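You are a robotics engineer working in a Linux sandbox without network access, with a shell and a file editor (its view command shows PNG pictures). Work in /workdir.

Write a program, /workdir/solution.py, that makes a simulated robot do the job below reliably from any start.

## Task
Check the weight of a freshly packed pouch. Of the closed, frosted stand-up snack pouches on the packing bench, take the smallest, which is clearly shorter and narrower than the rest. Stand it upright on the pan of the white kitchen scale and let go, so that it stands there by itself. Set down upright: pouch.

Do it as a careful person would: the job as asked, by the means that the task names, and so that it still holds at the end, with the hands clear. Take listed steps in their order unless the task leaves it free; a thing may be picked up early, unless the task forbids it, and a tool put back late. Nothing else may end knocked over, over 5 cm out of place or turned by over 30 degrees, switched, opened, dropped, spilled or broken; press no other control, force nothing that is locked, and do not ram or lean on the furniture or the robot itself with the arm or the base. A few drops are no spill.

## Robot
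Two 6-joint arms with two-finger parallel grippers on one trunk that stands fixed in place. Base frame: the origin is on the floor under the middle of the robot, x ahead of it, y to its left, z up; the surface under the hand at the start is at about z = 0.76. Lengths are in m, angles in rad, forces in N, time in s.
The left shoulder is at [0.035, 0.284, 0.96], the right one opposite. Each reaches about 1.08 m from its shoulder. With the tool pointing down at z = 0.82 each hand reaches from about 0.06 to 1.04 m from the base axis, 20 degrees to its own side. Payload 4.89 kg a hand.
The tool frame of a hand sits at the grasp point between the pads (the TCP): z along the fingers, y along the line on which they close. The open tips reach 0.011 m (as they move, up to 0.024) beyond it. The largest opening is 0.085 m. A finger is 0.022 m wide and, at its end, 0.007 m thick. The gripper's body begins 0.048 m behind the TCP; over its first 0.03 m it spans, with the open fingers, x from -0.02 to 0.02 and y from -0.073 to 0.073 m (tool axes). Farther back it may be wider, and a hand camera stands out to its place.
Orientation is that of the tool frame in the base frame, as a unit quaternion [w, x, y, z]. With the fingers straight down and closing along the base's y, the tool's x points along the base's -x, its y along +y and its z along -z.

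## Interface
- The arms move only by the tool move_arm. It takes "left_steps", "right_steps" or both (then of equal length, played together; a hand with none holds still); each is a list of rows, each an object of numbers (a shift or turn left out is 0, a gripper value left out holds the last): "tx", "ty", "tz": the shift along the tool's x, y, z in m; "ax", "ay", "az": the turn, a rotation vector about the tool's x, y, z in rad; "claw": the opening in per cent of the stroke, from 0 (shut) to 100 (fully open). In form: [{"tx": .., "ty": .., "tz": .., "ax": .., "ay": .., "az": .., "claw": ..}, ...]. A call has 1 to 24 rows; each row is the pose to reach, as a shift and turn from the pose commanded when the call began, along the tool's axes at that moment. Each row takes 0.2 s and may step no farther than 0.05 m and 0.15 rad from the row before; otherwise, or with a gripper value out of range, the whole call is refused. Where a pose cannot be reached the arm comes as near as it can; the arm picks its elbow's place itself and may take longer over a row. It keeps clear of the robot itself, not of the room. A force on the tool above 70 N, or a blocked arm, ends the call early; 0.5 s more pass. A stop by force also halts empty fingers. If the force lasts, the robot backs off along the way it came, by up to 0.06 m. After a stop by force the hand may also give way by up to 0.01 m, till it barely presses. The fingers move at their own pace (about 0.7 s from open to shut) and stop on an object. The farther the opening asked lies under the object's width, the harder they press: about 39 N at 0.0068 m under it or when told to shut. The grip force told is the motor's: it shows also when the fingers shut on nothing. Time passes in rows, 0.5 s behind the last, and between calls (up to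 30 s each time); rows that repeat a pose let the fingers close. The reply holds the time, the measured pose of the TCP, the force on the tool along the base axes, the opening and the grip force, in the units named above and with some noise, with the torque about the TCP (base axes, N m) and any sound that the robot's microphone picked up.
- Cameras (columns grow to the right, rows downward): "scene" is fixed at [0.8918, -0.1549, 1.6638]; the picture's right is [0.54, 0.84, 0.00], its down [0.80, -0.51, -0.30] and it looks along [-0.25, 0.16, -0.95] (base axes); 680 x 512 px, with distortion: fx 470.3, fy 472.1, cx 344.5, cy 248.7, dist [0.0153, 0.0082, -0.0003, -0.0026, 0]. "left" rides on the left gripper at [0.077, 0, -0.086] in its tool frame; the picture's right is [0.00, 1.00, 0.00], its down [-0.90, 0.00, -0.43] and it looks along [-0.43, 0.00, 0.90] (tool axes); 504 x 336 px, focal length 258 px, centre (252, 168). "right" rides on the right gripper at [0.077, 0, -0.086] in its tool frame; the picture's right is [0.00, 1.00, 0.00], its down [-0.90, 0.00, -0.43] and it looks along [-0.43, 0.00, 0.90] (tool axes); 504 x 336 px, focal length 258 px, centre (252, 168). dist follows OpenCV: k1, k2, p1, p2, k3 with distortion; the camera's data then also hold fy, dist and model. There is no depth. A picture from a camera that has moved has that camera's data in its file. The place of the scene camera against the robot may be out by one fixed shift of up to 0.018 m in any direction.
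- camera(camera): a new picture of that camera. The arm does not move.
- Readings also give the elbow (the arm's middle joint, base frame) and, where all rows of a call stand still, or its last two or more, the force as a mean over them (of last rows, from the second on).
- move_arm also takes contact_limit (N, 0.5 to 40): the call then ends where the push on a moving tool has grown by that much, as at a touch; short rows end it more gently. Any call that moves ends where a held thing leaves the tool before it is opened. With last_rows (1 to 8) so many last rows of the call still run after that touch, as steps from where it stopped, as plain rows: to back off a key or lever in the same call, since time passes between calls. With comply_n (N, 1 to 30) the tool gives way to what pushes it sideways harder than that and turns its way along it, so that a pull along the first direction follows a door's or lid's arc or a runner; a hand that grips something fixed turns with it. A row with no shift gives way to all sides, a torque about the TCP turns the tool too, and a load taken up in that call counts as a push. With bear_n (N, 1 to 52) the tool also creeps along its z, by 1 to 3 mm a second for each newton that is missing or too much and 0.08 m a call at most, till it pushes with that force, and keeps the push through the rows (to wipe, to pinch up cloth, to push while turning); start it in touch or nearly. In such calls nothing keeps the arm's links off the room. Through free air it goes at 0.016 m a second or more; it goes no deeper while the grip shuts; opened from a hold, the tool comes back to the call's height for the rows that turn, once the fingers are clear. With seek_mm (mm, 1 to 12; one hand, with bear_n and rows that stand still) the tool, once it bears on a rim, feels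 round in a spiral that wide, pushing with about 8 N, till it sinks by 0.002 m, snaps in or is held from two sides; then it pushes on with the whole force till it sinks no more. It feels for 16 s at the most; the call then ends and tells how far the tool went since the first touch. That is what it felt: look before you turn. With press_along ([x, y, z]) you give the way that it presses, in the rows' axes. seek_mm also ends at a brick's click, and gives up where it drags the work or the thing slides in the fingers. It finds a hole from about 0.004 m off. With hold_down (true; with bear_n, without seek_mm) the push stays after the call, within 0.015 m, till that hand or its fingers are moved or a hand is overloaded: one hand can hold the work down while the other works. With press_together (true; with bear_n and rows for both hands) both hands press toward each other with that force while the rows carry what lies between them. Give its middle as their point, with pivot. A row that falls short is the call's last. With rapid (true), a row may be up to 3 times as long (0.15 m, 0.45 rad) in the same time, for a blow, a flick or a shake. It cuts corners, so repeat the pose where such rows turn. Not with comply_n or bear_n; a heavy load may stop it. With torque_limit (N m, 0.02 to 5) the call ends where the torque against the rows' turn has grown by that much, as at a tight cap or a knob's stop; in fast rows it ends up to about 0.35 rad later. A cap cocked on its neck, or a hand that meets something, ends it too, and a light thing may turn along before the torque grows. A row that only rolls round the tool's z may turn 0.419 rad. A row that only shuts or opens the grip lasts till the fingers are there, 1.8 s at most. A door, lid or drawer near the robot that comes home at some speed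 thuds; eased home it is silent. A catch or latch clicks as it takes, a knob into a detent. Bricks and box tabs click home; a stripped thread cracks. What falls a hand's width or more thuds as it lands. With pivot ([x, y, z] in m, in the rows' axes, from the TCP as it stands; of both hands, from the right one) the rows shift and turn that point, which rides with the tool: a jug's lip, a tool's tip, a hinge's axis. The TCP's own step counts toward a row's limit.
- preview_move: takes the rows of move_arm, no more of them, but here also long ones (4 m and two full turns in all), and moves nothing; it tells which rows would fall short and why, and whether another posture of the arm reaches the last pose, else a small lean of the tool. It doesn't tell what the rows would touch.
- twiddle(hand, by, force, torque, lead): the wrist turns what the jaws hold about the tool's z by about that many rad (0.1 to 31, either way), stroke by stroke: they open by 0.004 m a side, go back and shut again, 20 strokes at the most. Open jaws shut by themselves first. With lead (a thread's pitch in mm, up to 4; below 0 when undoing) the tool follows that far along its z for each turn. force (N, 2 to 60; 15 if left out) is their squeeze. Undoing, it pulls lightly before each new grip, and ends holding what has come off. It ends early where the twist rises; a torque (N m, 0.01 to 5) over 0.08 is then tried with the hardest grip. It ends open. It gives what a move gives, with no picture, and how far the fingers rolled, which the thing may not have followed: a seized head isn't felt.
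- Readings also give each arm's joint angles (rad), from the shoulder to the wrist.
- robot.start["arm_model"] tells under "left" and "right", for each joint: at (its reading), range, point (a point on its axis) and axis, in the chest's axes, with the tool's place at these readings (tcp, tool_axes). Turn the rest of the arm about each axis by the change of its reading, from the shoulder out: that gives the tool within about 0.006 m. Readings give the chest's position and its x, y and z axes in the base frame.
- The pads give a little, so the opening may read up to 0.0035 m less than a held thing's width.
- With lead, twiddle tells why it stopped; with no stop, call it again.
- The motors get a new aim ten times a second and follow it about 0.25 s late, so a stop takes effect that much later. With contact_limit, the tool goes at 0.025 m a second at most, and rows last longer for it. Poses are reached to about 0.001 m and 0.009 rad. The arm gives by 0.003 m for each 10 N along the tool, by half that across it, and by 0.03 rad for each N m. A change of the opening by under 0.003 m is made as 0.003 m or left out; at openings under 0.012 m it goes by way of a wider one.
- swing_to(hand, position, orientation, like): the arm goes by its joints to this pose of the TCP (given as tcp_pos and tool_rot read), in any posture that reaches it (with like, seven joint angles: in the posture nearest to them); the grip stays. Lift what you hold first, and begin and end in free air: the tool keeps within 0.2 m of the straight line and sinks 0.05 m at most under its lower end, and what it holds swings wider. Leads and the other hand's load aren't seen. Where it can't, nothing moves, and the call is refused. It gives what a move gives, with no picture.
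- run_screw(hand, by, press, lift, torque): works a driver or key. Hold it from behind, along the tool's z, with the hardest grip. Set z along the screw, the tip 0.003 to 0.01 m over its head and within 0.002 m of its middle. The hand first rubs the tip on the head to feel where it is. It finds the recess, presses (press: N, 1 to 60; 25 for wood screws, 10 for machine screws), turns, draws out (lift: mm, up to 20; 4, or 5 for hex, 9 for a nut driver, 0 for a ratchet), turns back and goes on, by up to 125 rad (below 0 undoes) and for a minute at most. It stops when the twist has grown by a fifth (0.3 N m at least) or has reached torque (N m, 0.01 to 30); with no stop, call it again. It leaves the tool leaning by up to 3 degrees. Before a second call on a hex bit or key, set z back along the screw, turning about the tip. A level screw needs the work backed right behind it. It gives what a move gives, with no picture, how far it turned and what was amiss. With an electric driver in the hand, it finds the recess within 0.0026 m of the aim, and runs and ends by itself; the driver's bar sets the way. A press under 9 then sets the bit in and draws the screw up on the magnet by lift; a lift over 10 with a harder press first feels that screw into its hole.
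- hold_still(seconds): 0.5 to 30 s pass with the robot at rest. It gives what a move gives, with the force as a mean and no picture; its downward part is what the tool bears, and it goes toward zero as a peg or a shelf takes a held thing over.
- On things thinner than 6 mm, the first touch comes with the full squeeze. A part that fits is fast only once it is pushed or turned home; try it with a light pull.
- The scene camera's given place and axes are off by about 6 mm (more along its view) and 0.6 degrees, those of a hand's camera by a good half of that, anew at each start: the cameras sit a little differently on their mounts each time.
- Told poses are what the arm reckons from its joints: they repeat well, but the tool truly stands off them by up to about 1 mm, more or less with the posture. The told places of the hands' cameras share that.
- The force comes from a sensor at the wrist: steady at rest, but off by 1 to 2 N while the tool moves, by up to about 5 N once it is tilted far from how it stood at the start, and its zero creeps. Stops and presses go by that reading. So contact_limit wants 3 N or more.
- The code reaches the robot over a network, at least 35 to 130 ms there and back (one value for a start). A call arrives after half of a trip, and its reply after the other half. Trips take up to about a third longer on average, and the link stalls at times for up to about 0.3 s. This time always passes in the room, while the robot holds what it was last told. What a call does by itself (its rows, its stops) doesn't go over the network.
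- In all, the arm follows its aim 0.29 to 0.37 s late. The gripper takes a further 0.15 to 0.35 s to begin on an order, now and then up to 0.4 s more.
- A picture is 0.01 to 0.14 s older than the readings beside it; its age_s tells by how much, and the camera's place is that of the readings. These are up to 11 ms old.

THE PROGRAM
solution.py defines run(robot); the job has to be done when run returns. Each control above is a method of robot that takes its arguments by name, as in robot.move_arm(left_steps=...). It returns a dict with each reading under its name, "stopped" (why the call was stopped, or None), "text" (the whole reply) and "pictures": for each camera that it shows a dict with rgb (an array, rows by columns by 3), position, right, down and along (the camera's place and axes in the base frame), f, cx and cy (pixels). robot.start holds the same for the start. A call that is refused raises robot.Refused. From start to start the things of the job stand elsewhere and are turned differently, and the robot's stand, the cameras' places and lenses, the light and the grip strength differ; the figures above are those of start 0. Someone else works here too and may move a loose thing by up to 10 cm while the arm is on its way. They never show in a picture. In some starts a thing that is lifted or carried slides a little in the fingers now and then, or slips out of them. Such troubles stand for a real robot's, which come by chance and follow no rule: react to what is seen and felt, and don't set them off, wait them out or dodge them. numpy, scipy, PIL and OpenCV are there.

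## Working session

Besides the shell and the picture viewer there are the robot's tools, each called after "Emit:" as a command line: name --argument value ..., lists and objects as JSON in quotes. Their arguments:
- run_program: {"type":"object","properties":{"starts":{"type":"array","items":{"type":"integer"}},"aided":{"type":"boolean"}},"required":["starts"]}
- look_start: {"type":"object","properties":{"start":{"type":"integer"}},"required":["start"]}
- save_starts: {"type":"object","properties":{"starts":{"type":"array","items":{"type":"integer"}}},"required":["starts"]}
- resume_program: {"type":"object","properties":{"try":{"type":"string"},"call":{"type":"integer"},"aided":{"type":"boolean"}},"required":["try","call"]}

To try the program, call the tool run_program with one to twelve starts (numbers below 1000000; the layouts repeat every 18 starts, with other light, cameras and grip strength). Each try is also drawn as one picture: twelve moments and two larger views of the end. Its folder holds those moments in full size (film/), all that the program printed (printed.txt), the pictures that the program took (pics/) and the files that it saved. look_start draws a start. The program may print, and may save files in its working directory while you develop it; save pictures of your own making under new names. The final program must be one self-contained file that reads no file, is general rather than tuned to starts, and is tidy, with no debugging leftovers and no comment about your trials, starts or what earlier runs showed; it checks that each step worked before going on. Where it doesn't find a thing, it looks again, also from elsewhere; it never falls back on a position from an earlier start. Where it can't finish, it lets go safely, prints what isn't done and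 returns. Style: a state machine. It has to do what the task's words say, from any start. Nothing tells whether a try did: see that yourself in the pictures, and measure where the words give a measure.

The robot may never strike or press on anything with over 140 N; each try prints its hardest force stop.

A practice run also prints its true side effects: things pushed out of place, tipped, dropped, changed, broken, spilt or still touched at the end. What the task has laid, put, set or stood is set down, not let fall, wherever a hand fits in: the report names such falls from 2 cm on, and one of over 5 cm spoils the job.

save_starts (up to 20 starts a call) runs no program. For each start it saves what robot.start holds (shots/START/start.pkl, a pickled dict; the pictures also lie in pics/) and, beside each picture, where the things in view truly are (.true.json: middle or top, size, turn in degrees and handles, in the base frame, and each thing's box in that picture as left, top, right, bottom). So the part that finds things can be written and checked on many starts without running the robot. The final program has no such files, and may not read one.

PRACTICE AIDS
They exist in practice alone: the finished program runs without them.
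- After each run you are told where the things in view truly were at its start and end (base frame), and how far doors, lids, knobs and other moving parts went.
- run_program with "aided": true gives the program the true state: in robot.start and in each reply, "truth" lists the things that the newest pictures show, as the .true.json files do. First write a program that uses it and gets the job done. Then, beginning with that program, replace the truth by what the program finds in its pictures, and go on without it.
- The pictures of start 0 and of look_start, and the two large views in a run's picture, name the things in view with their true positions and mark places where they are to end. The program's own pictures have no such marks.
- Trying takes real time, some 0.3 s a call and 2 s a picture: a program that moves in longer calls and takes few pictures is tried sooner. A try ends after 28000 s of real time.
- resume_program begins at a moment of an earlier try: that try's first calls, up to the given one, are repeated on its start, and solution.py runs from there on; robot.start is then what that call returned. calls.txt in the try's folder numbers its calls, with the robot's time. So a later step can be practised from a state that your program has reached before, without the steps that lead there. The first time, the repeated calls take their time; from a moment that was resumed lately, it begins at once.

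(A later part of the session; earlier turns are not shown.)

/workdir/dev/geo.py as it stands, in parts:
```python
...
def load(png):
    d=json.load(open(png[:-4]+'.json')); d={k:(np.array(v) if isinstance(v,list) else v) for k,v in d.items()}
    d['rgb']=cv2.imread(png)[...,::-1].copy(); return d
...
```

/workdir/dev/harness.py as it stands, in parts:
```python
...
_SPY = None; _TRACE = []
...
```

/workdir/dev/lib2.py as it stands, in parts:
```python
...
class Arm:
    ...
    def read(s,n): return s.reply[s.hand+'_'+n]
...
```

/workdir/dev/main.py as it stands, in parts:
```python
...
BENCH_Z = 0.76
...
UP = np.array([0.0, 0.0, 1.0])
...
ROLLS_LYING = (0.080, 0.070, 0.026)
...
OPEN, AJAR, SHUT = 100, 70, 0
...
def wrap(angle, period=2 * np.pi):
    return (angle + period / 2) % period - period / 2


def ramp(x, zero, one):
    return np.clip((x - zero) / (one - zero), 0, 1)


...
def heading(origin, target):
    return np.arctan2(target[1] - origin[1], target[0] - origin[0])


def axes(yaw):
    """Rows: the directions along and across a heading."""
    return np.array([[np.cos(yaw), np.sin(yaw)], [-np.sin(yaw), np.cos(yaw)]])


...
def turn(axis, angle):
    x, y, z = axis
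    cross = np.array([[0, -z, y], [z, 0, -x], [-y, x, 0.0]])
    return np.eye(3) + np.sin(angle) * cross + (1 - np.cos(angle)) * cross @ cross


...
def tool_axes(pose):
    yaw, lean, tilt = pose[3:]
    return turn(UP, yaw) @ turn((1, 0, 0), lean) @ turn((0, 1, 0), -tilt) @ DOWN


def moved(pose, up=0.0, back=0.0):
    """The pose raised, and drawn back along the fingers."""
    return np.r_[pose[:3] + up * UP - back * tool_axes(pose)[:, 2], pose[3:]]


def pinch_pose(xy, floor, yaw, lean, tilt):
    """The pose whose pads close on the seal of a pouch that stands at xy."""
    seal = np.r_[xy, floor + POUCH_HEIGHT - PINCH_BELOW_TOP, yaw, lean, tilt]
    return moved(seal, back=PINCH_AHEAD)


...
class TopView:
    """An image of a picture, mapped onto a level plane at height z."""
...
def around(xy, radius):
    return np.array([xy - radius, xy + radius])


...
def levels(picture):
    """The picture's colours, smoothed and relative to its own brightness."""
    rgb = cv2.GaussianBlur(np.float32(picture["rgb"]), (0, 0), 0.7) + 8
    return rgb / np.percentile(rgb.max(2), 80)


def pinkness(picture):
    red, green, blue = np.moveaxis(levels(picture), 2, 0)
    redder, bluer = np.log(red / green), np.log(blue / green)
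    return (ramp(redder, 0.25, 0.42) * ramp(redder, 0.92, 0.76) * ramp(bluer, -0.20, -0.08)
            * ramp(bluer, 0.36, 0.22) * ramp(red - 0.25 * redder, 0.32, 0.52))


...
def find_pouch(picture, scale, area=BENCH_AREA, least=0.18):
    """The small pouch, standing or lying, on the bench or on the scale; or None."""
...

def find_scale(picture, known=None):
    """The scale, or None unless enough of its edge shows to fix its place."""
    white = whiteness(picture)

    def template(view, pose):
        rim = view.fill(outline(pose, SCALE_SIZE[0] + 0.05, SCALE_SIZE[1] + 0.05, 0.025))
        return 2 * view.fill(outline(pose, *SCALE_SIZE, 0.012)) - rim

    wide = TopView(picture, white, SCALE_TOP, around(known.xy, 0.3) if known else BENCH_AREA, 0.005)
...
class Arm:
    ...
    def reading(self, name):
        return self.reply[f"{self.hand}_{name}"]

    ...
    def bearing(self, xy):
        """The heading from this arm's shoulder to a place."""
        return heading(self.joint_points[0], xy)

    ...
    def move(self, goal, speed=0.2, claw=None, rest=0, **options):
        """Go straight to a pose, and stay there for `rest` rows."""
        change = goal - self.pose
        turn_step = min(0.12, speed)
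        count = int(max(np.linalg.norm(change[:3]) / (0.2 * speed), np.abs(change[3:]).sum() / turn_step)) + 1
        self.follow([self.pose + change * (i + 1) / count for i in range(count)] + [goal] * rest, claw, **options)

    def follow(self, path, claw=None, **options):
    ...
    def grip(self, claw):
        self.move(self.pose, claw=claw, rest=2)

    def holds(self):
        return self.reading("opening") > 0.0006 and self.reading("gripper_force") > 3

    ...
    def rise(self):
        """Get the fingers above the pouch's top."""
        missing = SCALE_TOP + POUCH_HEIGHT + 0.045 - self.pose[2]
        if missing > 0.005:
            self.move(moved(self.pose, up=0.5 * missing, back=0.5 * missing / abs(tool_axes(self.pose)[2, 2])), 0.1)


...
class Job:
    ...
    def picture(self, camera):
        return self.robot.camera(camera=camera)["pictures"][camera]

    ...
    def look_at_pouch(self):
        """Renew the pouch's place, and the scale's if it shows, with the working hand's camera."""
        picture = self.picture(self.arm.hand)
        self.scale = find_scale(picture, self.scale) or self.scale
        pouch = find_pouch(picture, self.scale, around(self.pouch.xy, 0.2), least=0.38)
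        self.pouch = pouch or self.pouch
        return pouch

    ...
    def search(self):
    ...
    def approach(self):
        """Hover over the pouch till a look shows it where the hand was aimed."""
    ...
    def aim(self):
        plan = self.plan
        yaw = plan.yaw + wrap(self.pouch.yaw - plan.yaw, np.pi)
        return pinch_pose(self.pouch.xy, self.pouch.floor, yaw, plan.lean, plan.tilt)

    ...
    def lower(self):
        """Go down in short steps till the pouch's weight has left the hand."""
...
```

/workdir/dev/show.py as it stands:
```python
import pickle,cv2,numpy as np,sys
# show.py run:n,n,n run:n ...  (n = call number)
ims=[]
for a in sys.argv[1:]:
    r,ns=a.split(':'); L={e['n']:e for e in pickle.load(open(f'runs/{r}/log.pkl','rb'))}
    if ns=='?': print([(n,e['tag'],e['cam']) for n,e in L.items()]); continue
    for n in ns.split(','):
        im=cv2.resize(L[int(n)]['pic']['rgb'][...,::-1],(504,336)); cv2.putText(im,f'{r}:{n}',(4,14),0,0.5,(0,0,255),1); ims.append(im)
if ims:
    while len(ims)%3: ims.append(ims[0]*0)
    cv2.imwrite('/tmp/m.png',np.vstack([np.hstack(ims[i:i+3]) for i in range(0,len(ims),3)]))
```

```bash
cd /workdir; cat > dev/sl.py <<'E'
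import sys; sys.path.insert(0,'dev')
import main as M, numpy as np, cv2, pickle, glob, re
from scipy.spatial.transform import Rotation
def toolpose(pic):
    # tool frame from the camera's
    C=np.array([pic['right'],pic['down'],pic['along']]).T
    T=np.array([[0,1,0],[-0.903,0,-0.43],[-0.43,0,0.903]]).T
    R=C@T.T; return np.array(pic['position'])-R@[0.077,0,-0.086],R
def pairs():
    out=[]
    for f in sorted(glob.glob('runs/012*/log.pkl'))+sorted(glob.glob('runs/01[3-9]*/log.pkl'))*0:
        L={e['n']:e for e in pickle.load(open(f,'rb'))}; ref=None; held=False
        tr=open(f.replace('log.pkl','trace.txt')).read()
        op={int(m[1]):float(m[2]) for m in re.finditer(r'^  (\d+) t=.*? op ([\d.]+)',tr,re.M)}
        for n,e in L.items():
            o=op.get(n-1,1)
            if e['cam']=='scene' or o>0.01 or o==0: ref=None; continue
            p,R=toolpose(e['pic']); rel=R.T@(np.array(e['pouch']['centre'])-p)
            if ref is None: ref=(e,rel); continue
            out.append((f[5:-8]+':%d'%n,ref[0]['pic'],e['pic'],(rel-ref[1])*1e3))
    return out
if __name__=='__main__':
    P=pairs(); print(len(P))
    sel=sorted(P,key=lambda p:-p[3][2])[:7]+P[::17][:5]
    t=[]
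    for n,a,b,d in sel:
        im=np.vstack([a['rgb'][50:230,190:315],b['rgb'][50:230,190:315],np.dstack([M.pinkness(a)[50:230,190:315]*255]*3),np.dstack([M.pinkness(b)[50:230,190:315]*255]*3)]).astype(np.uint8)[...,::-1].copy()
        cv2.putText(im,'%d %d %d'%tuple(d.round()),(2,195),0,0.5,(0,0,255),2); t.append(im)
    cv2.imwrite('/tmp/m.png',np.hstack(t))
E
python3 dev/sl.py
```

```text
92
```

View /tmp/m.png

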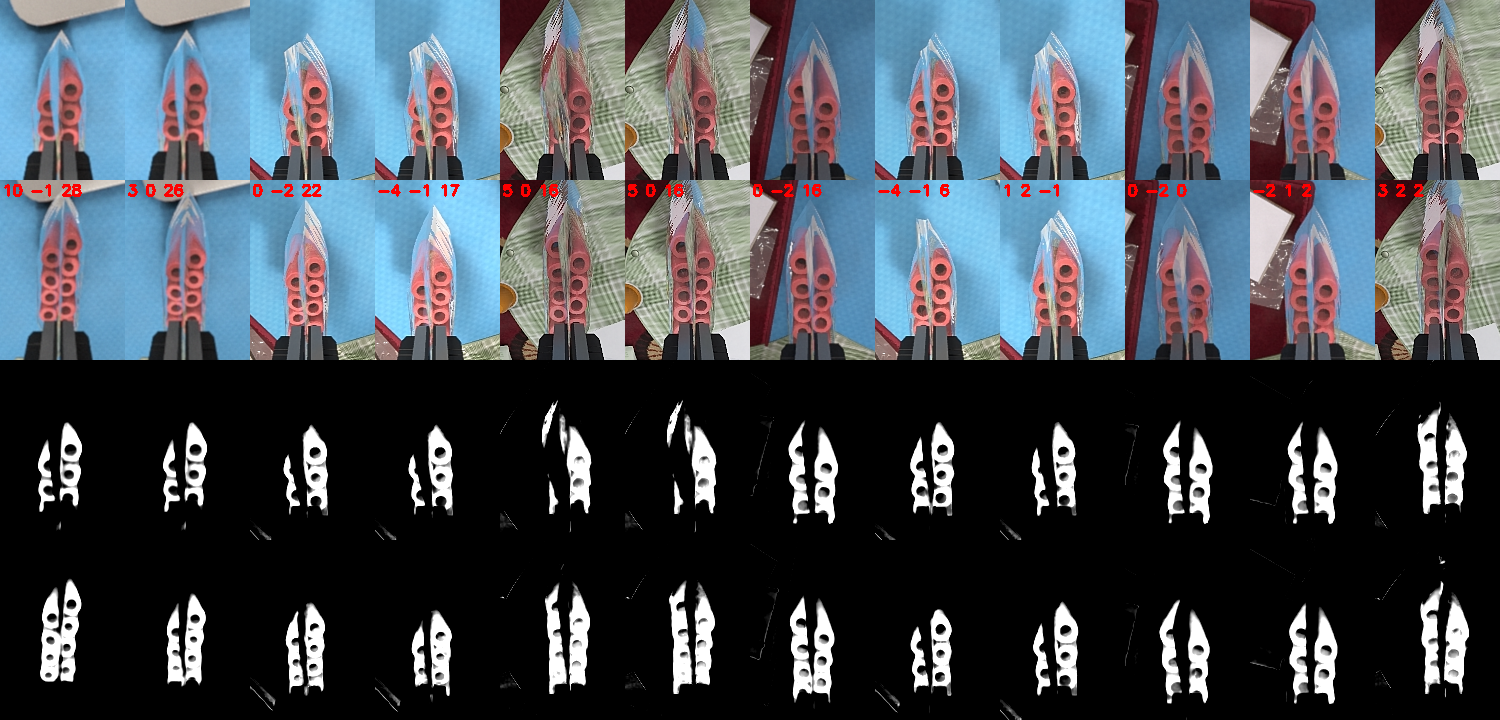

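```bash
cd /workdir; cat > dev/sl2.py <<'E'
import sys; sys.path.insert(0,'dev')
from sl import *
def feat(pic,mode):
    r,g,b=np.moveaxis(M.levels(pic),2,0)
    if mode==0: return np.clip(r-g,0,None)*M.ramp(b/g,0.6,0.8)
    if mode==1: return M.pinkness(pic)*r
    if mode==2:
        f=np.clip(r-g,0,None); return f-cv2.GaussianBlur(f,(0,0),6)
    if mode==3:
        f=r*M.ramp(np.log(r/g),0.05,0.3); return f-cv2.GaussianBlur(f,(0,0),5)
def slide(a,b,mode):
    fa,fb=np.float32(feat(a,mode)),np.float32(feat(b,mode))
    patch=fa[125:200,222:283]; area=fb[50:235,200:305]; best=(-1,)
    for d in range(-6,36,2):
        s=138/(138+d); t=cv2.resize(patch,None,fx=s,fy=s)
        m=cv2.matchTemplate(area,t,cv2.TM_CCOEFF_NORMED); _,v,_,loc=cv2.minMaxLoc(m)
        best=max(best,(v,d,loc))
    return best
P=pairs()
for mode in range(4):
    R=np.array([(p[3][2],)+slide(p[1],p[2],mode)[:2] for p in P]); err=R[:,2]-R[:,0]
    print(mode,'abs err pct',np.percentile(abs(err),[50,90,100]).round(1),'min corr %.2f'%R[:,1].min(),'big:',[(int(a),int(c),round(float(b),2)) for a,b,c in R if a>9],'false',[(int(a),int(c),round(float(b),2)) for a,b,c in R if a<6 and c>8])
E
python3 dev/sl2.py
```

```text
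0 abs err pct [ 2.1  6.2 30.6] min corr 0.62 big: [(21, 20, 0.79), (16, 20, 0.82), (15, 18, 0.94), (15, 14, 0.93), (26, 24, 0.89), (27, 18, 0.74), (16, 34, 0.69), (15, 18, 0.72)] false [(3, 34, 0.62), (3, 34, 0.7)]
1 abs err pct [ 1.9  5.3 17.9] min corr 0.53 big: [(21, 20, 0.74), (16, 22, 0.78), (15, 18, 0.92), (15, 14, 0.9), (26, 24, 0.83), (27, 16, 0.66), (16, 34, 0.65), (15, 12, 0.67)] false [(3, 12, 0.64), (0, 12, 0.62)]
2 abs err pct [1.8 5.5 9.6] min corr 0.38 big: [(21, 20, 0.73), (16, 20, 0.75), (15, 16, 0.92), (15, 14, 0.9), (26, 24, 0.87), (27, 18, 0.69), (16, 12, 0.61), (15, 10, 0.53)] false []
3 abs err pct [ 2.2  6.1 12.7] min corr 0.30 big: [(21, 20, 0.66), (16, 16, 0.69), (15, 16, 0.85), (15, 14, 0.84), (26, 18, 0.82), (27, 18, 0.58), (16, 10, 0.54), (15, 10, 0.44)] false [(1, 14, 0.34), (0, 12, 0.3)]
```

```bash
cd /workdir; tail -3 runs/012_start3/calls.txt | cut -c1-200; tail -2 runs/011_start11/calls.txt | cut -c1-100;  tail -2 runs/011_start2/calls.txt | cut -c1-100; tail -4 runs/012_start3/trace.txt | cut -c1-170; cat > dev/x2.py <<'E'

def _run(robot):
    job=Job(robot); a=job.arm=job.arms[1]
    job.picture('left'); t=_SPY.K['small unlabelled']; print(t); c=np.array(t['centre'])
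    for yaw,tilt,dz in ((0,0.15,0.24),(0,0.3,0.14),(1.2,0.3,0.14),(-1.2,0.3,0.14)):
        a.move(np.r_[c[:2],c[2]+dz,yaw,0,tilt],claw=OPEN); job.picture('left')
    a.move(np.r_[c[:2]-(0.12,0),c[2]+0.07,0,0,0.7]); job.picture('left')
    _TRACE.append(str(t))
E
cat dev/main.py dev/harness.py dev/x2.py > solution.py
```

```text
84 90.8 s move_arm
85 91.9 s move_arm
86 92.0 s camera
20 28.6 s move_arm
21 28.6 s camera
75 103.6 s move_arm
76 103.7 s camera
  85 t=91.9 l [ 0.6995 -0.0124  0.9924] op 0.0848 g 0 F [-0.2, -0.1, -0.1] pouch [0.718, 0.078, 0.775] rel [-2. 92.] below 217 
  scale: none left
  pouch: [0.707 0.051] yaw 86 floor 0.760 LYING 0.97 err [-28.   9.] true [0.718, 0.078, 0.775]
STATE approach
```

Emit:
resume_program --try "012_start3" --call 86 --aided true

```text
start 3: the program ran to its end; ended at 107 s after 11 calls; force stops 0; side effects: pink pouch tipped; pink pouch was dropped, not set down; picture: runs/013_start3/film.png
truly, at the start (base frame, m): small unlabelled pink wafer roll pouch middle [0.769, -0.017, 0.827], turned 165.0 degrees; kitchen scale pan top [0.566, 0.05, 0.778], turned -90.0 degrees; mains lead plug middle [0.687, 0.403, 0.767], turned -128.0 degrees; kitchen scale tare button middle [0.462, -0.005, 0.779], slid to -0.0 (shut 0.0, open 0.002); charging cable tip middle [0.814, 0.284, 0.763], turned -122.0 degrees; memo pad middle [0.729, -0.22, 0.764], turned -110.0 degrees; kitchen scale middle [0.548, 0.05, 0.769], turned -90.0 degrees; charging cable middle [0.774, 0.466, 0.763]; clear wrapper middle [0.771, -0.189, 0.76], its own corners [[0.738, -0.151, 0.76], [0.73, -0.22, 0.76], [0.805, -0.228, 0.76], [0.812, -0.159, 0.76]], 100% lying open; mains lead middle [0.784, 0.506, 0.763]
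truly, at the end (base frame, m): small unlabelled pink wafer roll pouch middle [0.718, 0.078, 0.775]; kitchen scale pan top [0.566, 0.05, 0.778], turned -90.0 degrees; kitchen scale middle [0.548, 0.05, 0.769], turned -90.0 degrees; kitchen scale tare button middle [0.462, -0.005, 0.779], slid to -0.0 (shut 0.0, open 0.002); charging cable tip middle [0.814, 0.284, 0.763], turned -122.0 degrees; clear wrapper middle [0.771, -0.189, 0.76], its own corners [[0.738, -0.151, 0.76], [0.73, -0.22, 0.76], [0.805, -0.228, 0.76], [0.812, -0.159, 0.76]], 100% lying open; memo pad middle [0.729, -0.22, 0.764], turned -110.0 degrees; mains lead plug middle [0.687, 0.403, 0.767], turned -128.0 degrees; spiral biscuit middle [1.005, -0.036, 0.78], turned 79.0 degrees; spiral biscuit middle [1.017, -0.02, 0.784], turned -38.0 degrees; charging cable middle [0.774, 0.466, 0.763]; spiral biscuit middle [1.002, -0.087, 0.791], turned 128.0 degrees; spiral biscuit middle [1.001, -0.09, 0.778], turned -111.0 degrees; spiral biscuit middle [1.011, -0.07, 0.77], turned -115.0 degrees; spiral biscuit middle [1.019, -0.061, 0.801], turned 151.0 degrees; spiral biscuit middle [1.026, -0.054, 0.796], turned 114.0 degrees
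truly, parts that move: kitchen scale tare button slides from 0 (shut) to 2 (open) mm: -0 at the start, -0 to -0 on the way, -0 at the end
TRACE {'name': 'small unlabelled pink wafer roll pouch', 'centre': [0.718, 0.078, 0.775], 'corners': [[0.781, 0.139, 0.767], [0.66, 0.15, 0.77], [0.662, 0.02, 0.777], [0.77, 0.006, 0.78]], 'top_z': 0.796} END [152.  28.  -3.]
```

```bash
cd /workdir; python3 dev/show.py 013_start3:1,3,5,7,9,11
```

```text
(no output)
```

View /tmp/m.png

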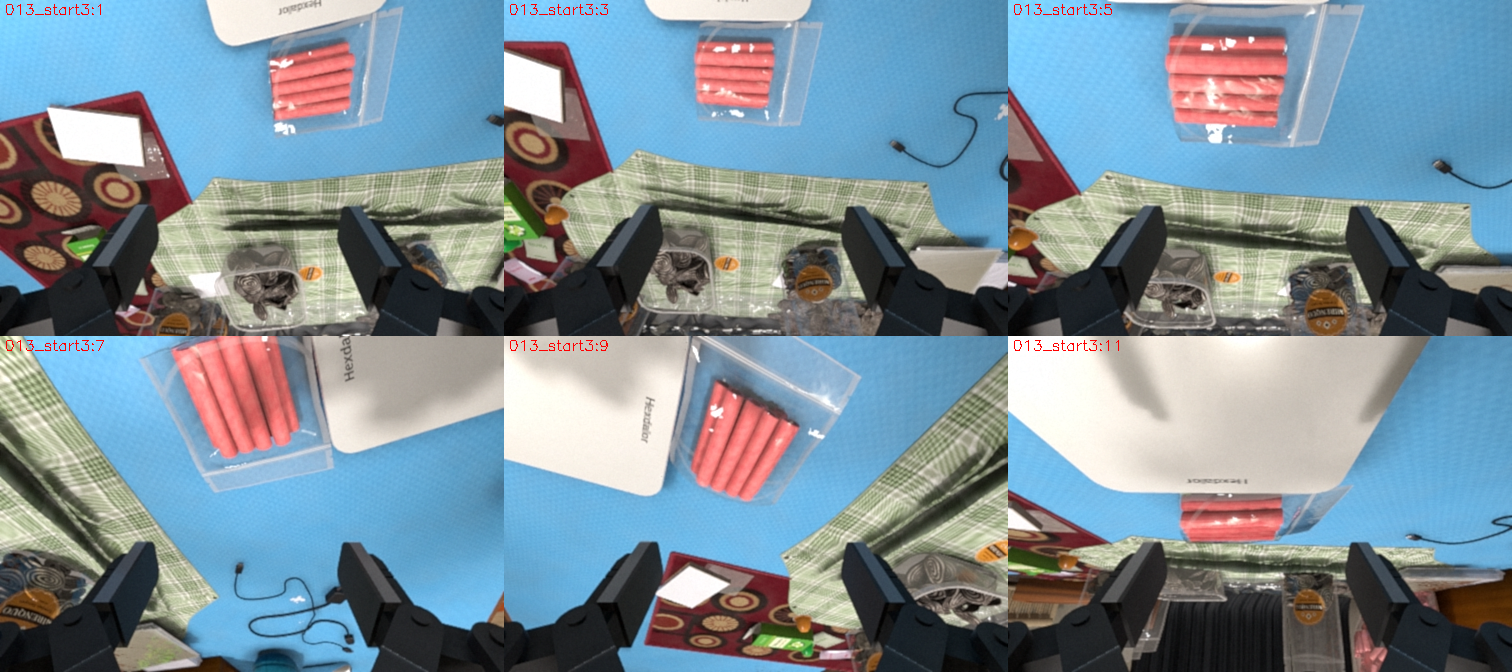

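```bash
cd /workdir; cat > dev/x2.py <<'E'

def _seal():
    t=_SPY.K['small unlabelled']; c=np.array(t['corners']); m=np.array(t['centre'])
    return c,m
def _run(robot):
    job=Job(robot); a=job.arm=job.arms[1]
    job.picture('left'); c,m=_seal()
    edge=(c[0]+c[1])/2; e=(c[0]-c[1])[:2]; yaw=np.arctan2(e[1],e[0]); s=axes(yaw)[1]   # seal points to the left of the heading
    th=np.radians(TH); w=W
    def tip_pose(along,h,w=w,th=th):
        # the lower fingertip's lowest corner at `along` inside the seal's edge, h over the bench
        p=np.r_[0,0,0,yaw,-th,0]; R=tool_axes(p); up=R[:,1]*np.sign(R[2,1]); ext=0.024-0.013*(w/0.085)**2
        p[:3]=np.r_[edge[:2]-s*along,BENCH_Z+h]-ext*R[:,2]+(w/2+0.007)*up
        return p
    def rep(tag):
        job.picture('left'); t=_SPY.K['small unlabelled']; _TRACE.append('\n%s c%s top %s corners z %s op %.4f F %s'%(tag,t['centre'],t['top_z'],[k[2] for k in t['corners']],a.reading('opening'),a.reading('wrist_force')))
    claw=100*w/0.085
    a.move(tip_pose(-0.02,0.08),claw=claw); a.move(tip_pose(-0.02,0.015),0.1)
    try: a.move(tip_pose(-0.02,-0.004),0.03,contact_limit=3)
    except Stopped: pass
    h=a.pose[2]-tip_pose(0,0)[2]; _TRACE.append('touch %.4f'%h); h+=0.001
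    a.move(tip_pose(-0.02,h),0.03); rep('down')
    a.move(tip_pose(0.005,h),0.03); rep('in5')
    a.move(tip_pose(0.022,h),0.03); rep('in22')
    a.grip(SHUT); rep('shut')
    pin=a.pose.copy(); R=tool_axes(pin); P=pin[:3]+0.012*R[:,2]; foot=np.r_[edge[:2]-s*0.135,BENCH_Z]
    path=[]
    for k in range(1,21):
        f=k/20; ang=f*np.pi/2; top=foot+np.r_[s*0.121*np.cos(ang),0.121*np.sin(ang)]; top+=(P-foot-np.r_[s*0.121,0])*(1-f)+f*np.r_[s*0,0.012]
        path.append(moved(np.r_[top,yaw,-th*(1-f),0],back=0.012))
    a.follow(path[:10]); rep('half'); a.follow(path[10:]); rep('up')
    a.move(moved(a.pose,up=-0.012),0.02,rest=2); rep('low'); a.grip(AJAR); a.rise(); rep('end')
TH,W=55,0.04
E
cat dev/main.py dev/harness.py dev/x2.py > solution.py
```

```text
(no output)
```

Emit:
resume_program --try "012_start3" --call 86 --aided true

```text
start 3: the program ran to its end; ended at 106 s after 13 calls; force stops 0; side effects: pink pouch tipped; picture: runs/014_start3/film.png
truly, at the start (base frame, m): small unlabelled pink wafer roll pouch middle [0.769, -0.017, 0.827], turned 165.0 degrees; kitchen scale pan top [0.566, 0.05, 0.778], turned -90.0 degrees; mains lead plug middle [0.687, 0.403, 0.767], turned -128.0 degrees; kitchen scale tare button middle [0.462, -0.005, 0.779], slid to -0.0 (shut 0.0, open 0.002); charging cable tip middle [0.814, 0.284, 0.763], turned -122.0 degrees; memo pad middle [0.729, -0.22, 0.764], turned -110.0 degrees; kitchen scale middle [0.548, 0.05, 0.769], turned -90.0 degrees; charging cable middle [0.774, 0.466, 0.763]; clear wrapper middle [0.771, -0.189, 0.76], its own corners [[0.738, -0.151, 0.76], [0.73, -0.22, 0.76], [0.805, -0.228, 0.76], [0.812, -0.159, 0.76]], 100% lying open; mains lead middle [0.784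, 0.506, 0.763]
truly, at the end (base frame, m): small unlabelled pink wafer roll pouch middle [0.717, 0.062, 0.775]; kitchen scale pan top [0.566, 0.05, 0.778], turned -90.0 degrees; kitchen scale middle [0.548, 0.05, 0.769], turned -90.0 degrees; kitchen scale tare button middle [0.462, -0.005, 0.779], slid to -0.0 (shut 0.0, open 0.002); mains lead plug middle [0.687, 0.403, 0.767], turned -128.0 degrees; clear wrapper middle [0.771, -0.189, 0.76], its own corners [[0.738, -0.151, 0.76], [0.73, -0.22, 0.76], [0.805, -0.228, 0.76], [0.812, -0.159, 0.76]], 100% lying open; spiral biscuit middle [1.005, -0.036, 0.78], turned 79.0 degrees; spiral biscuit middle [1.041, 0.173, 0.795], turned -65.0 degrees; spiral biscuit middle [1.017, -0.02, 0.784], turned -38.0 degrees; spiral biscuit middle [1.037, 0.217, 0.827], turned -95.0 degrees; spiral biscuit middle [1.043, 0.205, 0.825], turned -82.0 degrees; memo pad middle [0.729, -0.22, 0.764], turned -110.0 degrees; spiral biscuit middle [1.031, -0.02, 0.778], turned 174.0 degrees; spiral biscuit middle [1.019, -0.061, 0.801], turned 151.0 degrees; spiral biscuit middle [1.002, -0.087, 0.791], turned 128.0 degrees; spiral biscuit middle [1.059, 0.165, 0.772], turned 69.0 degrees
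truly, parts that move: kitchen scale tare button slides from 0 (shut) to 2 (open) mm: -0 at the start, -0 to -0 on the way, -0 at the end
TRACE <stopped in row 4 (left h z0.795> touch 0.0008 
down c[0.718, 0.078, 0.775] top 0.796 corners z [0.767, 0.77, 0.777, 0.78] op 0.0400 F [1.2, -1.0, -0.4] 
in5 c[0.718, 0.073, 0.775] top 0.796 corners z [0.766, 0.77, 0.777, 0.779] op 0.0400 F [0.6, -1.0, -0.1] 
in22 c[0.717, 0.072, 0.775] top 0.796 corners z [0.77, 0.772, 0.777, 0.78] op 0.0400 F [-0.1, -1.3, -0.4] 
shut c[0.716, 0.06, 0.777] top 0.796 corners z [0.781, 0.771, 0.777, 0.78] op 0.0015 F [0.0, -0.9, -0.2] <stopped in row 6 (left h z0.846> Traceback (most recent call last):
  File "solution.py", line 703, in run
    try: _run(_SPY)
         ~~~~^^^^^^
  File "solution.py", line 739, in _run
    a.follow(path[:10]); rep('half'); a.follow(path[10:]); rep('up')
    ~~~~~~~~^^^^^^^^^^^
  File "solution.py", line 356, in follow
    raise Stopped(self.reply["stopped"] or "the pose is out of reach")
<run_path>.Stopped: stopped in row 6 (left hand): the held thing left the tool; the commanded pose is now the measured one
 END [151.  12.  -3.]
```

```bash
cd /workdir; cut -c1-150 runs/014_start3/trace.txt | head -12; python3 dev/show.py 014_start3:6,8,10,12
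```

```text
  2 t=95.0 l [0.723  0.1658 0.8739] op 0.0400 g 0 F [0.1, -1.6, -0.3] pouch [0.718, 0.078, 0.775] rel [  3. -88.] below 99 
  3 t=96.5 l [0.7227 0.1656 0.8084] op 0.0400 g 0 F [0.7, -1.3, -0.2] pouch [0.718, 0.078, 0.775] rel [  3. -88.] below 33 
  4 t=98.2 l [0.7227 0.1655 0.795 ] op 0.0396 g 0 F [0.3, -1.8, 0.8] pouch [0.718, 0.078, 0.775] rel [  3. -88.] below 20 stopped in row 4 (left hand)
  5 t=99.1 l [0.7223 0.1662 0.7959] op 0.0400 g 0 F [1.2, -1.0, -0.4] pouch [0.718, 0.078, 0.775] rel [  4. -88.] below 21 
  7 t=100.9 l [0.7203 0.1411 0.796 ] op 0.0400 g 0 F [0.6, -1.0, -0.1] pouch [0.718, 0.073, 0.775] rel [  4. -68.] below 21 
  9 t=102.4 l [0.7194 0.1242 0.7961] op 0.0400 g 0 F [-0.1, -1.3, -0.4] pouch [0.717, 0.072, 0.775] rel [  2. -52.] below 21 
  11 t=104.4 l [0.7194 0.1242 0.7962] op 0.0015 g 19 F [0.18, -0.8, -0.31] pouch [0.716, 0.061, 0.777] rel [  2. -63.] below 19 
  13 t=106.2 l [0.7179 0.1148 0.846 ] op 0.0000 g 20 F [-0.6, -1.4, -1.0] pouch [0.717, 0.062, 0.775] rel [  3. -53.] below 71 stopped in row 6 (left 
Traceback (most recent call last):
  File "solution.py", line 703, in run
    try: _run(_SPY)
         ~~~~^^^^^^
```

View /tmp/m.png

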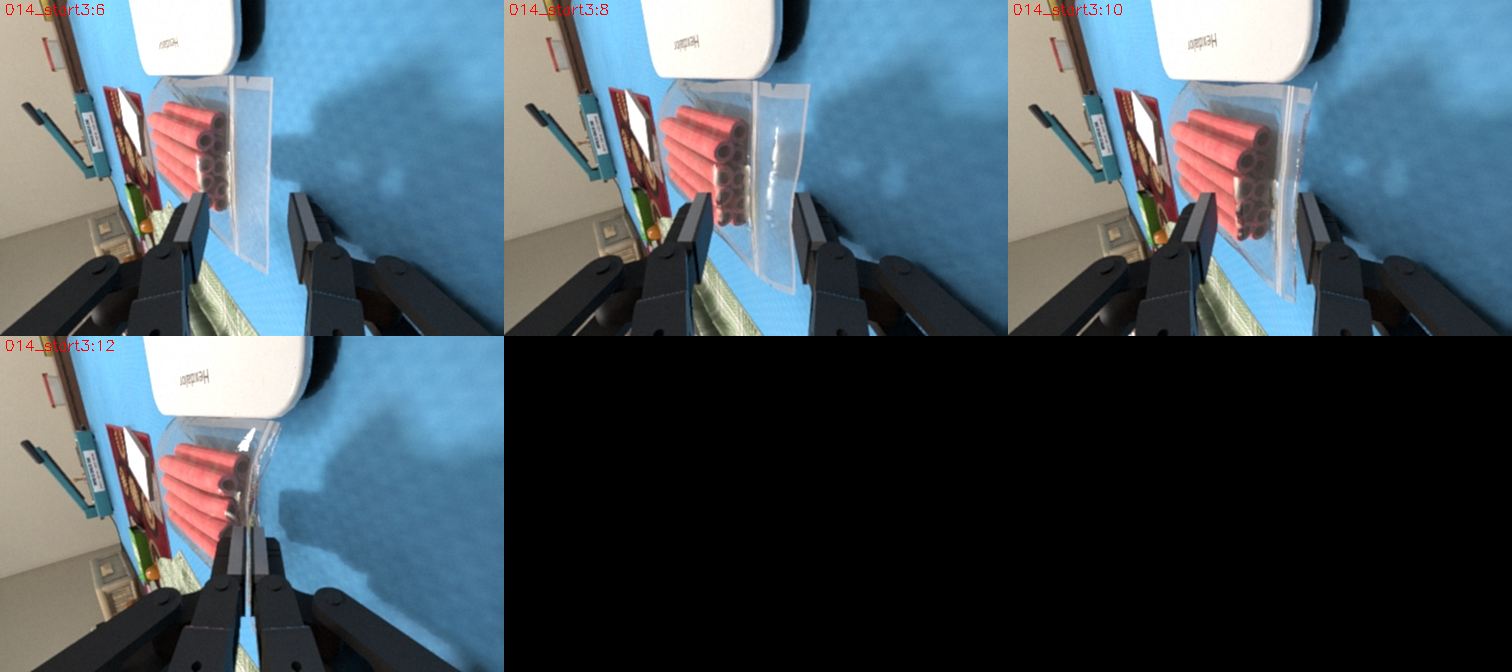

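```bash
cd /workdir; python3 - <<'E'
s=open('dev/main.py').read()
def rep(a,b):
    global s
    assert s.count(a)==1,(s.count(a),a)
    s=s.replace(a,b)
rep('''def find_scale(picture, known=None):''','''def seen_from(picture, origin, yaw):
    """The picture, with its camera told in a level frame of that origin and heading."""
    frame = turn(UP, -yaw)
    return dict(picture, position=frame @ (picture["position"] - origin),
                **{axis: frame @ picture[axis] for axis in ("right", "down", "along")})


def seal_headings(picture, pouch):
    """Both headings along a lying pouch's rolls; first the one where zip and seal show as lines."""
    grey = levels(picture).mean(2)

    def view(yaw, z, area):
        return TopView(seen_from(picture, np.r_[pouch.xy, pouch.floor], yaw), grey, z, np.array(area), 0.001).map

    def stripes(yaw):
        return np.abs(np.diff(view(yaw, ROLLS_LYING[2], [[-0.03, -0.028], [0.03, 0.028]]).mean(1))).mean()

    def lines(yaw):
        profile = np.median(view(yaw, 0.01, [[0.052, -0.045], [0.106, 0.045]]), axis=0)
        steps = np.abs(profile[3:] - profile[:-3])
        return steps[:25].max() * steps[28:].max()

    yaw = max(pouch.yaw + np.arange(4) * np.pi / 2, key=stripes)
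    return sorted((yaw, yaw + np.pi), key=lambda yaw: -max(lines(yaw + twist) for twist in np.arange(-3, 4) * 0.04))


def find_scale(picture, known=None):''')
open('dev/main.py','w').write(s)
E
cat > dev/x2.py <<'E'

def _t():
    t=_SPY.K['small unlabelled']; return 'c%s'%np.round(np.array(t['centre'])*1e3).astype(int)
def _run(robot):
    job=Job(robot); job.search(); out=[]
    for n,(TH,W,IN) in enumerate(VARS):
        job.picks=job.searches=0
        if job.pouch.standing:
            st=job.approach(); a=job.arm; aim=job.aim(); side=axes(aim[3])[1]
            if n==0: sg=-np.sign(side@(job.scale.xy-job.pouch.xy)); d0=side*sg; home=job.pouch.xy.copy()
            d=side*np.sign(side@d0); aim[4:]=0
            a.move(moved(aim,up=0.05)-np.r_[d*0.03,0,0,0,0],claw=0); a.move(aim-np.r_[d*0.03,0,0,0,0],0.1); a.move(aim+np.r_[d*0.06,0,0,0,0],0.08); a.rise()
        a=job.arm; b=a.bearing(job.pouch.xy)
        a.move(np.r_[job.pouch.xy,0.99,b,0,0],claw=OPEN); job.look_at_pouch()
        a.move(np.r_[job.pouch.xy-0.03*axes(b)[0],0.98,b,0,0]); pic=job.picture(a.hand); p=job.pouch=find_pouch(pic,job.scale,around(job.pouch.xy,0.2))
        if p.standing: out.append('not toppled'); continue
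        hs=seal_headings(pic,p); tc=np.array(_SPY.K['small unlabelled']['centre'][:2]); line=['th%d w%d in%d'%(TH,W*1e3,IN*1e3),'head %.0f true %.0f'%(np.degrees(wrap(hs[0])),np.degrees(heading(p.xy,tc))),_t()]
        h0=min(hs,key=lambda h:abs(wrap(h-heading(p.xy,tc)))); s=axes(h0)[0]; edge=p.xy+s*0.092
        sg=1 if abs(wrap(h0-np.pi/2-b))<np.pi/2 else -1; yaw=b+wrap(h0-sg*np.pi/2-b); th=np.radians(TH)*sg; w=W
        def tip_pose(along,h):
            q=np.r_[0,0,0,yaw,-th,0]; R=tool_axes(q); up=-sg*R[:,1]; ext=0.024-0.013*(w/0.085)**2
            q[:3]=np.r_[edge-s*along,BENCH_Z+h]-ext*R[:,2]+(w/2+0.007)*up
            return q
        try:
            a.move(tip_pose(-0.015,0.08),claw=100*w/0.085); a.move(tip_pose(-0.015,0.012),0.1)
            try: a.move(tip_pose(-0.015,-0.004),0.03,contact_limit=3)
            except Stopped: pass
            h=a.pose[2]-tip_pose(0,0)[2]+0.001; line.append('h%.0f'%(h*1e3))
            a.move(tip_pose(-0.015,h),0.03); a.move(tip_pose(IN,h),0.03); line.append(_t()); job.picture(a.hand)
            a.grip(SHUT); line.append(_t()+' op%.1f'%(a.reading('opening')*1e3)); job.picture(a.hand)
            if a.holds():
                P=a.pose[:3]+0.012*tool_axes(a.pose)[:,2]; path=[]
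                for f in np.arange(1,21)/20:
                    ang=f*np.pi/2; top=P+np.r_[s*0.11*(np.cos(ang)-1),(BENCH_Z+0.14-P[2])*np.sin(ang)]
                    path.append(moved(np.r_[top,yaw,-th*(1-f),0],back=0.012))
                a.follow(path); t=np.array(_SPY.K['small unlabelled']['centre']); line.append('hang %s'%np.round(np.r_[axes(yaw)@(t-a.pose[:3])[:2],a.pose[2]-t[2]]*1e3)); job.picture(a.hand)
                a.move(np.r_[home,a.pose[2:]],0.07); job.target=pinch_pose(home,BENCH_Z,yaw,0,0); job.lower(); a.grip(AJAR); line.append(_t())
        except Stopped as e: line.append(str(e)[:60])
        a.grip(OPEN); a.move(moved(a.pose,up=0.03,back=0.03)); a.move(np.r_[a.pose[:2],0.99,yaw,0,0.1]); job.pouch.xy=a.pose[:2]; job.look_at_pouch(); line.append('UP' if job.pouch.standing else 'lying')
        out.append(' '.join(line))
    del _TRACE[:]; _TRACE.append('\n'+'\n'.join(out))
VARS=[(55,.04,.035),(40,.04,.035),(30,.04,.035),(20,.04,.035),(10,.04,.03),(0,.05,.0),(30,.06,.025),(30,.025,.04)]
E
cat dev/main.py dev/harness.py dev/x2.py > solution.py
```

```text
(no output)
```

Emit:
run_program --starts '[12]' --aided true

```text
start 12: the program ran to its end; ended at 297 s after 216 calls; force stops 0; side effects: pink pouch tipped; picture: runs/015_start12/film.png
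truly, at the start (base frame, m): small unlabelled pink wafer roll pouch middle [0.813, 0.0, 0.827], turned -168.0 degrees; kitchen scale pan top [0.58, 0.1, 0.778], turned -90.0 degrees; kitchen scale middle [0.562, 0.1, 0.769], turned -90.0 degrees; memo pad middle [0.779, -0.17, 0.764], turned -110.0 degrees; mains lead plug middle [0.737, 0.453, 0.767], turned -128.0 degrees; kitchen scale tare button middle [0.476, 0.045, 0.779], slid to -0.0 (shut 0.0, open 0.002); clear wrapper middle [0.821, -0.14, 0.76], its own corners [[0.788, -0.101, 0.76], [0.78, -0.17, 0.76], [0.855, -0.178, 0.76], [0.862, -0.109, 0.76]], 100% lying open; charging cable tip middle [0.864, 0.334, 0.763], turned -122.0 degrees; charging cable middle [0.824, 0.516, 0.763]; mains lead middle [0.834, 0.556, 0.763]; tea carton flap middle [0.927, -0.288, 0.768], turned to 52.0 degrees (shut 0.0, open 88.0)
truly, at the end (base frame, m): small unlabelled pink wafer roll pouch middle [0.812, 0.004, 0.776]; kitchen scale pan top [0.58, 0.1, 0.778], turned -90.0 degrees; clear wrapper middle [0.821, -0.141, 0.76], its own corners [[0.788, -0.101, 0.76], [0.78, -0.17, 0.76], [0.854, -0.18, 0.76], [0.863, -0.111, 0.76]], 100% lying open; memo pad middle [0.773, -0.176, 0.764], turned -110.0 degrees; spiral biscuit middle [1.052, -0.037, 0.791], turned 128.0 degrees; jelly cup middle [1.005, -0.214, 0.772], turned -90.0 degrees; spiral biscuit middle [1.051, -0.04, 0.778], turned -111.0 degrees; spiral biscuit middle [1.057, -0.063, 0.777], turned 137.0 degrees; tea carton flap middle [0.927, -0.288, 0.768], turned to 52.0 degrees (shut 0.0, open 88.0); spiral biscuit middle [1.078, -0.037, 0.805], turned -81.0 degrees; spiral biscuit middle [1.069, -0.011, 0.801], turned 151.0 degrees; spiral biscuit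 middle [1.055, 0.014, 0.78], turned 79.0 degrees; spiral biscuit middle [1.076, -0.004, 0.796], turned 114.0 degrees; spiral biscuit middle [1.061, -0.021, 0.77], turned -115.0 degrees; spiral biscuit middle [1.093, -0.038, 0.805], turned 59.0 degrees; spiral biscuit middle [1.098, -0.053, 0.798], turned 4.0 degrees
truly, parts that move: kitchen scale tare button slides from 0 (shut) to 2 (open) mm: -0 at the start, -0 to -0 on the way, -0 at the end; tea carton flap turns from 0 (shut) to 88 (open) degrees: 52 at the start, 52 to 52 on the way, 52 at the end
TRACE 
th55 w40 in35 head -79 true -94 c[834 -89 776] h2 c[834 -87 778] c[834 -84 781] op1.5 hang [-5.  4. 49.] c[821 -43 779] lying
th40 w40 in35 head -72 true -83 c[821 -43 778] h2 c[820 -43 779] c[818 -42 782] op2.7 hang [-12.   7.  31.] c[821 -38 780] lying
th30 w40 in35 head -72 true -85 c[821 -38 780] h2 c[809 -14 779] c[813 -15 781] op1.5 hang [ 4.  3. 61.] c[823 -20 824] lying
th20 w40 in35 head -78 true -93 c[836 -74 779] h3 c[823 -36 777] c[829 -45 779] op1.5 hang [-2.  5. 70.] c[813  13 826] UP
th10 w40 in30 head -83 true -94 c[830 -77 777] h3 c[821 -34 775] c[823 -46 777] op1.1 hang [-7.  3. 77.] c[806   5 826] UP
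th0 w50 in0 head -82 true -95 c[826 -86 776] h8 c[827 -75 776] c[829 -82 776] op1.5 stopped in row 9 (right hand): the held thing left the tool; lying
th30 w60 in25 head -78 true -92 c[829 -75 776] h2 c[829 -72 777] c[830 -65 780] op1.9 hang [-7. 10. 38.] c[814 -45 778] lying
th30 w25 in40 head -87 true -101 c[814 -46 777] h8 c[812   3 777] c[812   1 776] op0.0 lying END [232. -96.  -2.]
```

```bash
cd /workdir; python3 - <<'E'
import re,pickle,cv2,numpy as np
L={e['n']:e for e in pickle.load(open('runs/015_start12/log.pkl','rb'))}
tr=open('runs/015_start12/trace.txt').read()
op={int(m[1]):float(m[2]) for m in re.finditer(r'^  (\d+) t=.*? op ([\d.]+)',tr,re.M)}
ns=[n for n in L if 0<op.get(n-1,1)<0.01]; print(ns)
first=[n for n in ns if n-2 in L and op.get(n-3,0)>0.01][:6]
rows=[np.hstack([cv2.resize(L[n+k]['pic']['rgb'][40:280,130:380,::-1],(250,240)) if n+k in L else np.zeros((240,250,3),np.uint8) for n in first]) for k in (-2,0,2)]
cv2.imwrite('/tmp/m.png',np.vstack(rows))
E
sed -n 18,62p runs/015_start12/trace.txt | cut -c1-140 | grep -v scale
```

```text
[20, 22, 48, 50, 76, 78, 102, 104, 136, 138, 167, 184, 186]
  pouch: [ 0.836 -0.065] yaw 101 floor 0.760 LYING 0.95 err [23. -6.] true [0.834, -0.089, 0.776]
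  13 t=21.6 r [ 0.8567 -0.1717  0.8741] op 0.0395 g 0 F [0.5, 0.9, 3.6] pouch [0.834, -0.089, 0.776] rel [-7. 85.] below 98 
  14 t=24.0 r [ 0.8568 -0.1718  0.8061] op 0.0395 g 0 F [0.5, 0.1, 3.4] pouch [0.834, -0.089, 0.776] rel [-7. 86.] below 30 
  15 t=25.5 r [ 0.857  -0.1719  0.7954] op 0.0395 g 0 F [-0.2, 0.9, 5.5] pouch [0.835, -0.089, 0.776] rel [-6. 86.] below 19 stopped in row 
  16 t=26.4 r [ 0.8558 -0.1722  0.7959] op 0.0395 g 0 F [0.7, -0.2, 2.9] pouch [0.835, -0.089, 0.776] rel [-5. 86.] below 20 
  17 t=28.9 r [ 0.8458 -0.1233  0.7958] op 0.0395 g 0 F [0.3, 0.2, 2.8] pouch [0.834, -0.087, 0.778] rel [-5. 38.] below 18 
  19 t=30.9 r [ 0.8459 -0.1233  0.7958] op 0.0015 g 30 F [0.12, 0.45, 3.18] pouch [0.834, -0.084, 0.781] rel [-4. 41.] below 15 
  21 t=35.6 r [ 0.8234 -0.0052  0.9109] op 0.0015 g 30 F [0.2, -0.2, 0.1] pouch [0.819, -0.002, 0.863] rel [-4.  4.] below 48 
  23 t=36.6 r [ 8.162e-01 -2.000e-04  9.108e-01] op 0.0015 g 30 F [0.5, -0.2, -0.5] pouch [0.812, 0.003, 0.863] rel [-4.  4.] below 48 
STATE lower
  24 t=38.1 r [ 8.161e-01 -2.000e-04  9.088e-01] op 0.0015 g 30 F [0.93, 0.15, -0.32] pouch [0.814, 0.004, 0.862] rel [-1.  5.] below 47 
  25 t=39.6 r [8.162e-01 1.000e-04 9.056e-01] op 0.0015 g 30 F [0.66, -0.21, -0.08] pouch [0.815, 0.004, 0.859] rel [-0.  4.] below 47 
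  26 t=41.1 r [ 8.163e-01 -2.000e-04  9.024e-01] op 0.0015 g 30 F [0.43, -0.08, -0.24] pouch [0.815, 0.006, 0.858] rel [-0.  6.] below 44 
  27 t=42.6 r [ 8.161e-01 -2.000e-04  8.980e-01] op 0.0011 g 30 F [-0.02, 0.9, -0.24] pouch [0.813, 0.005, 0.854] rel [-2.  6.] below 44 
  28 t=44.1 r [0.8162 0.     0.895 ] op 0.0011 g 30 F [0.1, 0.14, -0.19] pouch [0.812, 0.003, 0.849] rel [-4.  4.] below 46 
  29 t=45.6 r [ 8.164e-01 -1.000e-04  8.917e-01] op 0.0011 g 30 F [0.45, 0.83, -0.11] pouch [0.813, 0.006, 0.847] rel [-2.  7.] below 45 
  30 t=47.1 r [ 8.165e-01 -1.000e-04  8.884e-01] op 0.0011 g 30 F [0.26, 0.15, -0.32] pouch [0.811, 0.002, 0.843] rel [-5.  3.] below 45 
  31 t=48.6 r [ 8.162e-01 -1.000e-04  8.839e-01] op 0.0011 g 30 F [0.47, -0.29, -0.49] pouch [0.81, 0.003, 0.836] rel [-6.  4.] below 48 
  32 t=50.5 r [ 0.8166 -0.      0.8841] op 0.0597 g 0 F [0.72, -0.04, 0.16] pouch [0.821, -0.043, 0.779] rel [ -4. -43.] below 105 
  33 t=52.2 r [ 0.8166 -0.      0.8841] op 0.0851 g 0 F [0.76, 0.09, 0.18] pouch [0.821, -0.043, 0.778] rel [ -4. -43.] below 106 
  34 t=53.3 r [8.168e-01 1.000e-04 9.447e-01] op 0.0851 g 0 F [0.3, -0.1, -0.1] pouch [0.821, -0.043, 0.778] rel [ -4. -43.] below 167 
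  35 t=54.4 r [8.167e-01 8.000e-04 9.887e-01] op 0.0851 g 0 F [0.1, 0.1, -0.7] pouch [0.821, -0.043, 0.778] rel [ -4. -44.] below 211 
  pouch: [ 0.819 -0.022] yaw 108 floor 0.760 LYING 0.97 err [20. -5.] true [0.821, -0.043, 0.778]
  37 t=56.1 r [ 0.8181 -0.0214  0.9895] op 0.0851 g 0 F [0.8, 0.4, 0.5] pouch [0.821, -0.043, 0.778] rel [ -7. -20.] below 212 
  pouch: [ 0.819 -0.021] yaw 108 floor 0.760 LYING 0.97 err [21. -5.] true [0.821, -0.043, 0.778]
  39 t=58.1 r [ 0.7911 -0.0348  0.9789] op 0.0851 g 0 F [0.2, -0.5, 0.1] pouch [0.821, -0.043, 0.778] rel [ 23. -21.] below 201 
  pouch: [ 0.818 -0.021] yaw 108 floor 0.760 LYING 0.98 err [21. -4.] true [0.821, -0.043, 0.778]
  41 t=60.5 r [ 0.8487 -0.1159  0.873 ] op 0.0403 g 0 F [1.0, 0.3, 2.4] pouch [0.821, -0.043, 0.778] rel [-4. 78.] below 95 
  42 t=62.9 r [ 0.8486 -0.1171  0.805 ] op 0.0403 g 0 F [0.2, 0.4, 2.5] pouch [0.821, -0.043, 0.778] rel [-3. 79.] below 27 
  43 t=64.4 r [ 0.8489 -0.1165  0.7947] op 0.0399 g 0 F [0.5, 0.0, 3.3] pouch [0.821, -0.043, 0.778] rel [-4. 79.] below 17 stopped in row 3
  44 t=65.3 r [ 0.8489 -0.1169  0.7956] op 0.0403 g 0 F [0.6, 0.0, 2.7] pouch [0.821, -0.043, 0.778] rel [-4. 79.] below 18 
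  45 t=67.8 r [ 0.8336 -0.0691  0.7953] op 0.0403 g 0 F [1.1, 0.5, 2.8] pouch [0.82, -0.043, 0.779] rel [-5. 29.] below 16 
  47 t=70.0 r [ 0.8338 -0.0691  0.7955] op 0.0027 g 32 F [1.17, 0.47, 3.18] pouch [0.818, -0.042, 0.782] rel [-7. 31.] below 13 
  49 t=74.7 r [0.7967 0.0431 0.9123] op 0.0023 g 32 F [0.5, -0.1, -0.6] pouch [0.784, 0.046, 0.881] rel [-11.   7.] below 31 
  51 t=76.3 r [0.8169 0.     0.9119] op 0.0023 g 32 F [0.1, -0.2, 0.2] pouch [0.805, 0.004, 0.88] rel [-10.   7.] below 32 
STATE lower
  52 t=77.8 r [8.168e-01 1.000e-04 9.098e-01] op 0.0023 g 32 F [-0.19, 0.67, 0.2] pouch [0.807, 0.003, 0.877] rel [-8.  6.] below 33 
  53 t=79.3 r [8.170e-01 1.000e-04 9.066e-01] op 0.0023 g 32 F [0.23, -0.05, 0.01] pouch [0.807, 0.004, 0.873] rel [-8.  7.] below 34 
  54 t=80.8 r [8.170e-01 3.000e-04 9.033e-01] op 0.0023 g 31 F [1.08, 0.1, -0.73] pouch [0.807, 0.008, 0.871] rel [-7. 10.] below 32 
  55 t=82.3 r [ 0.8173 -0.      0.8996] op 0.0023 g 32 F [0.84, 0.35, -0.23] pouch [0.808, 0.007, 0.867] rel [-7. 10.] below 33 
  56 t=83.8 r [0.8174 0.     0.896 ] op 0.0023 g 32 F [0.9, 0.08, -0.44] pouch [0.808, 0.007, 0.863] rel [-7. 10.] below 33 
  57 t=85.3 r [8.173e-01 3.000e-04 8.925e-01] op 0.0023 g 32 F [0.3, 0.51, 0.3] pouch [0.808, 0.006, 0.86] rel [-7.  8.] below 32 
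  58 t=86.8 r [0.8175 0.     0.8885] op 0.0027 g 31 F [0.67, 0.3, 0.16] pouch [0.807, 0.005, 0.854] rel [-8.  8.] below 34 
```

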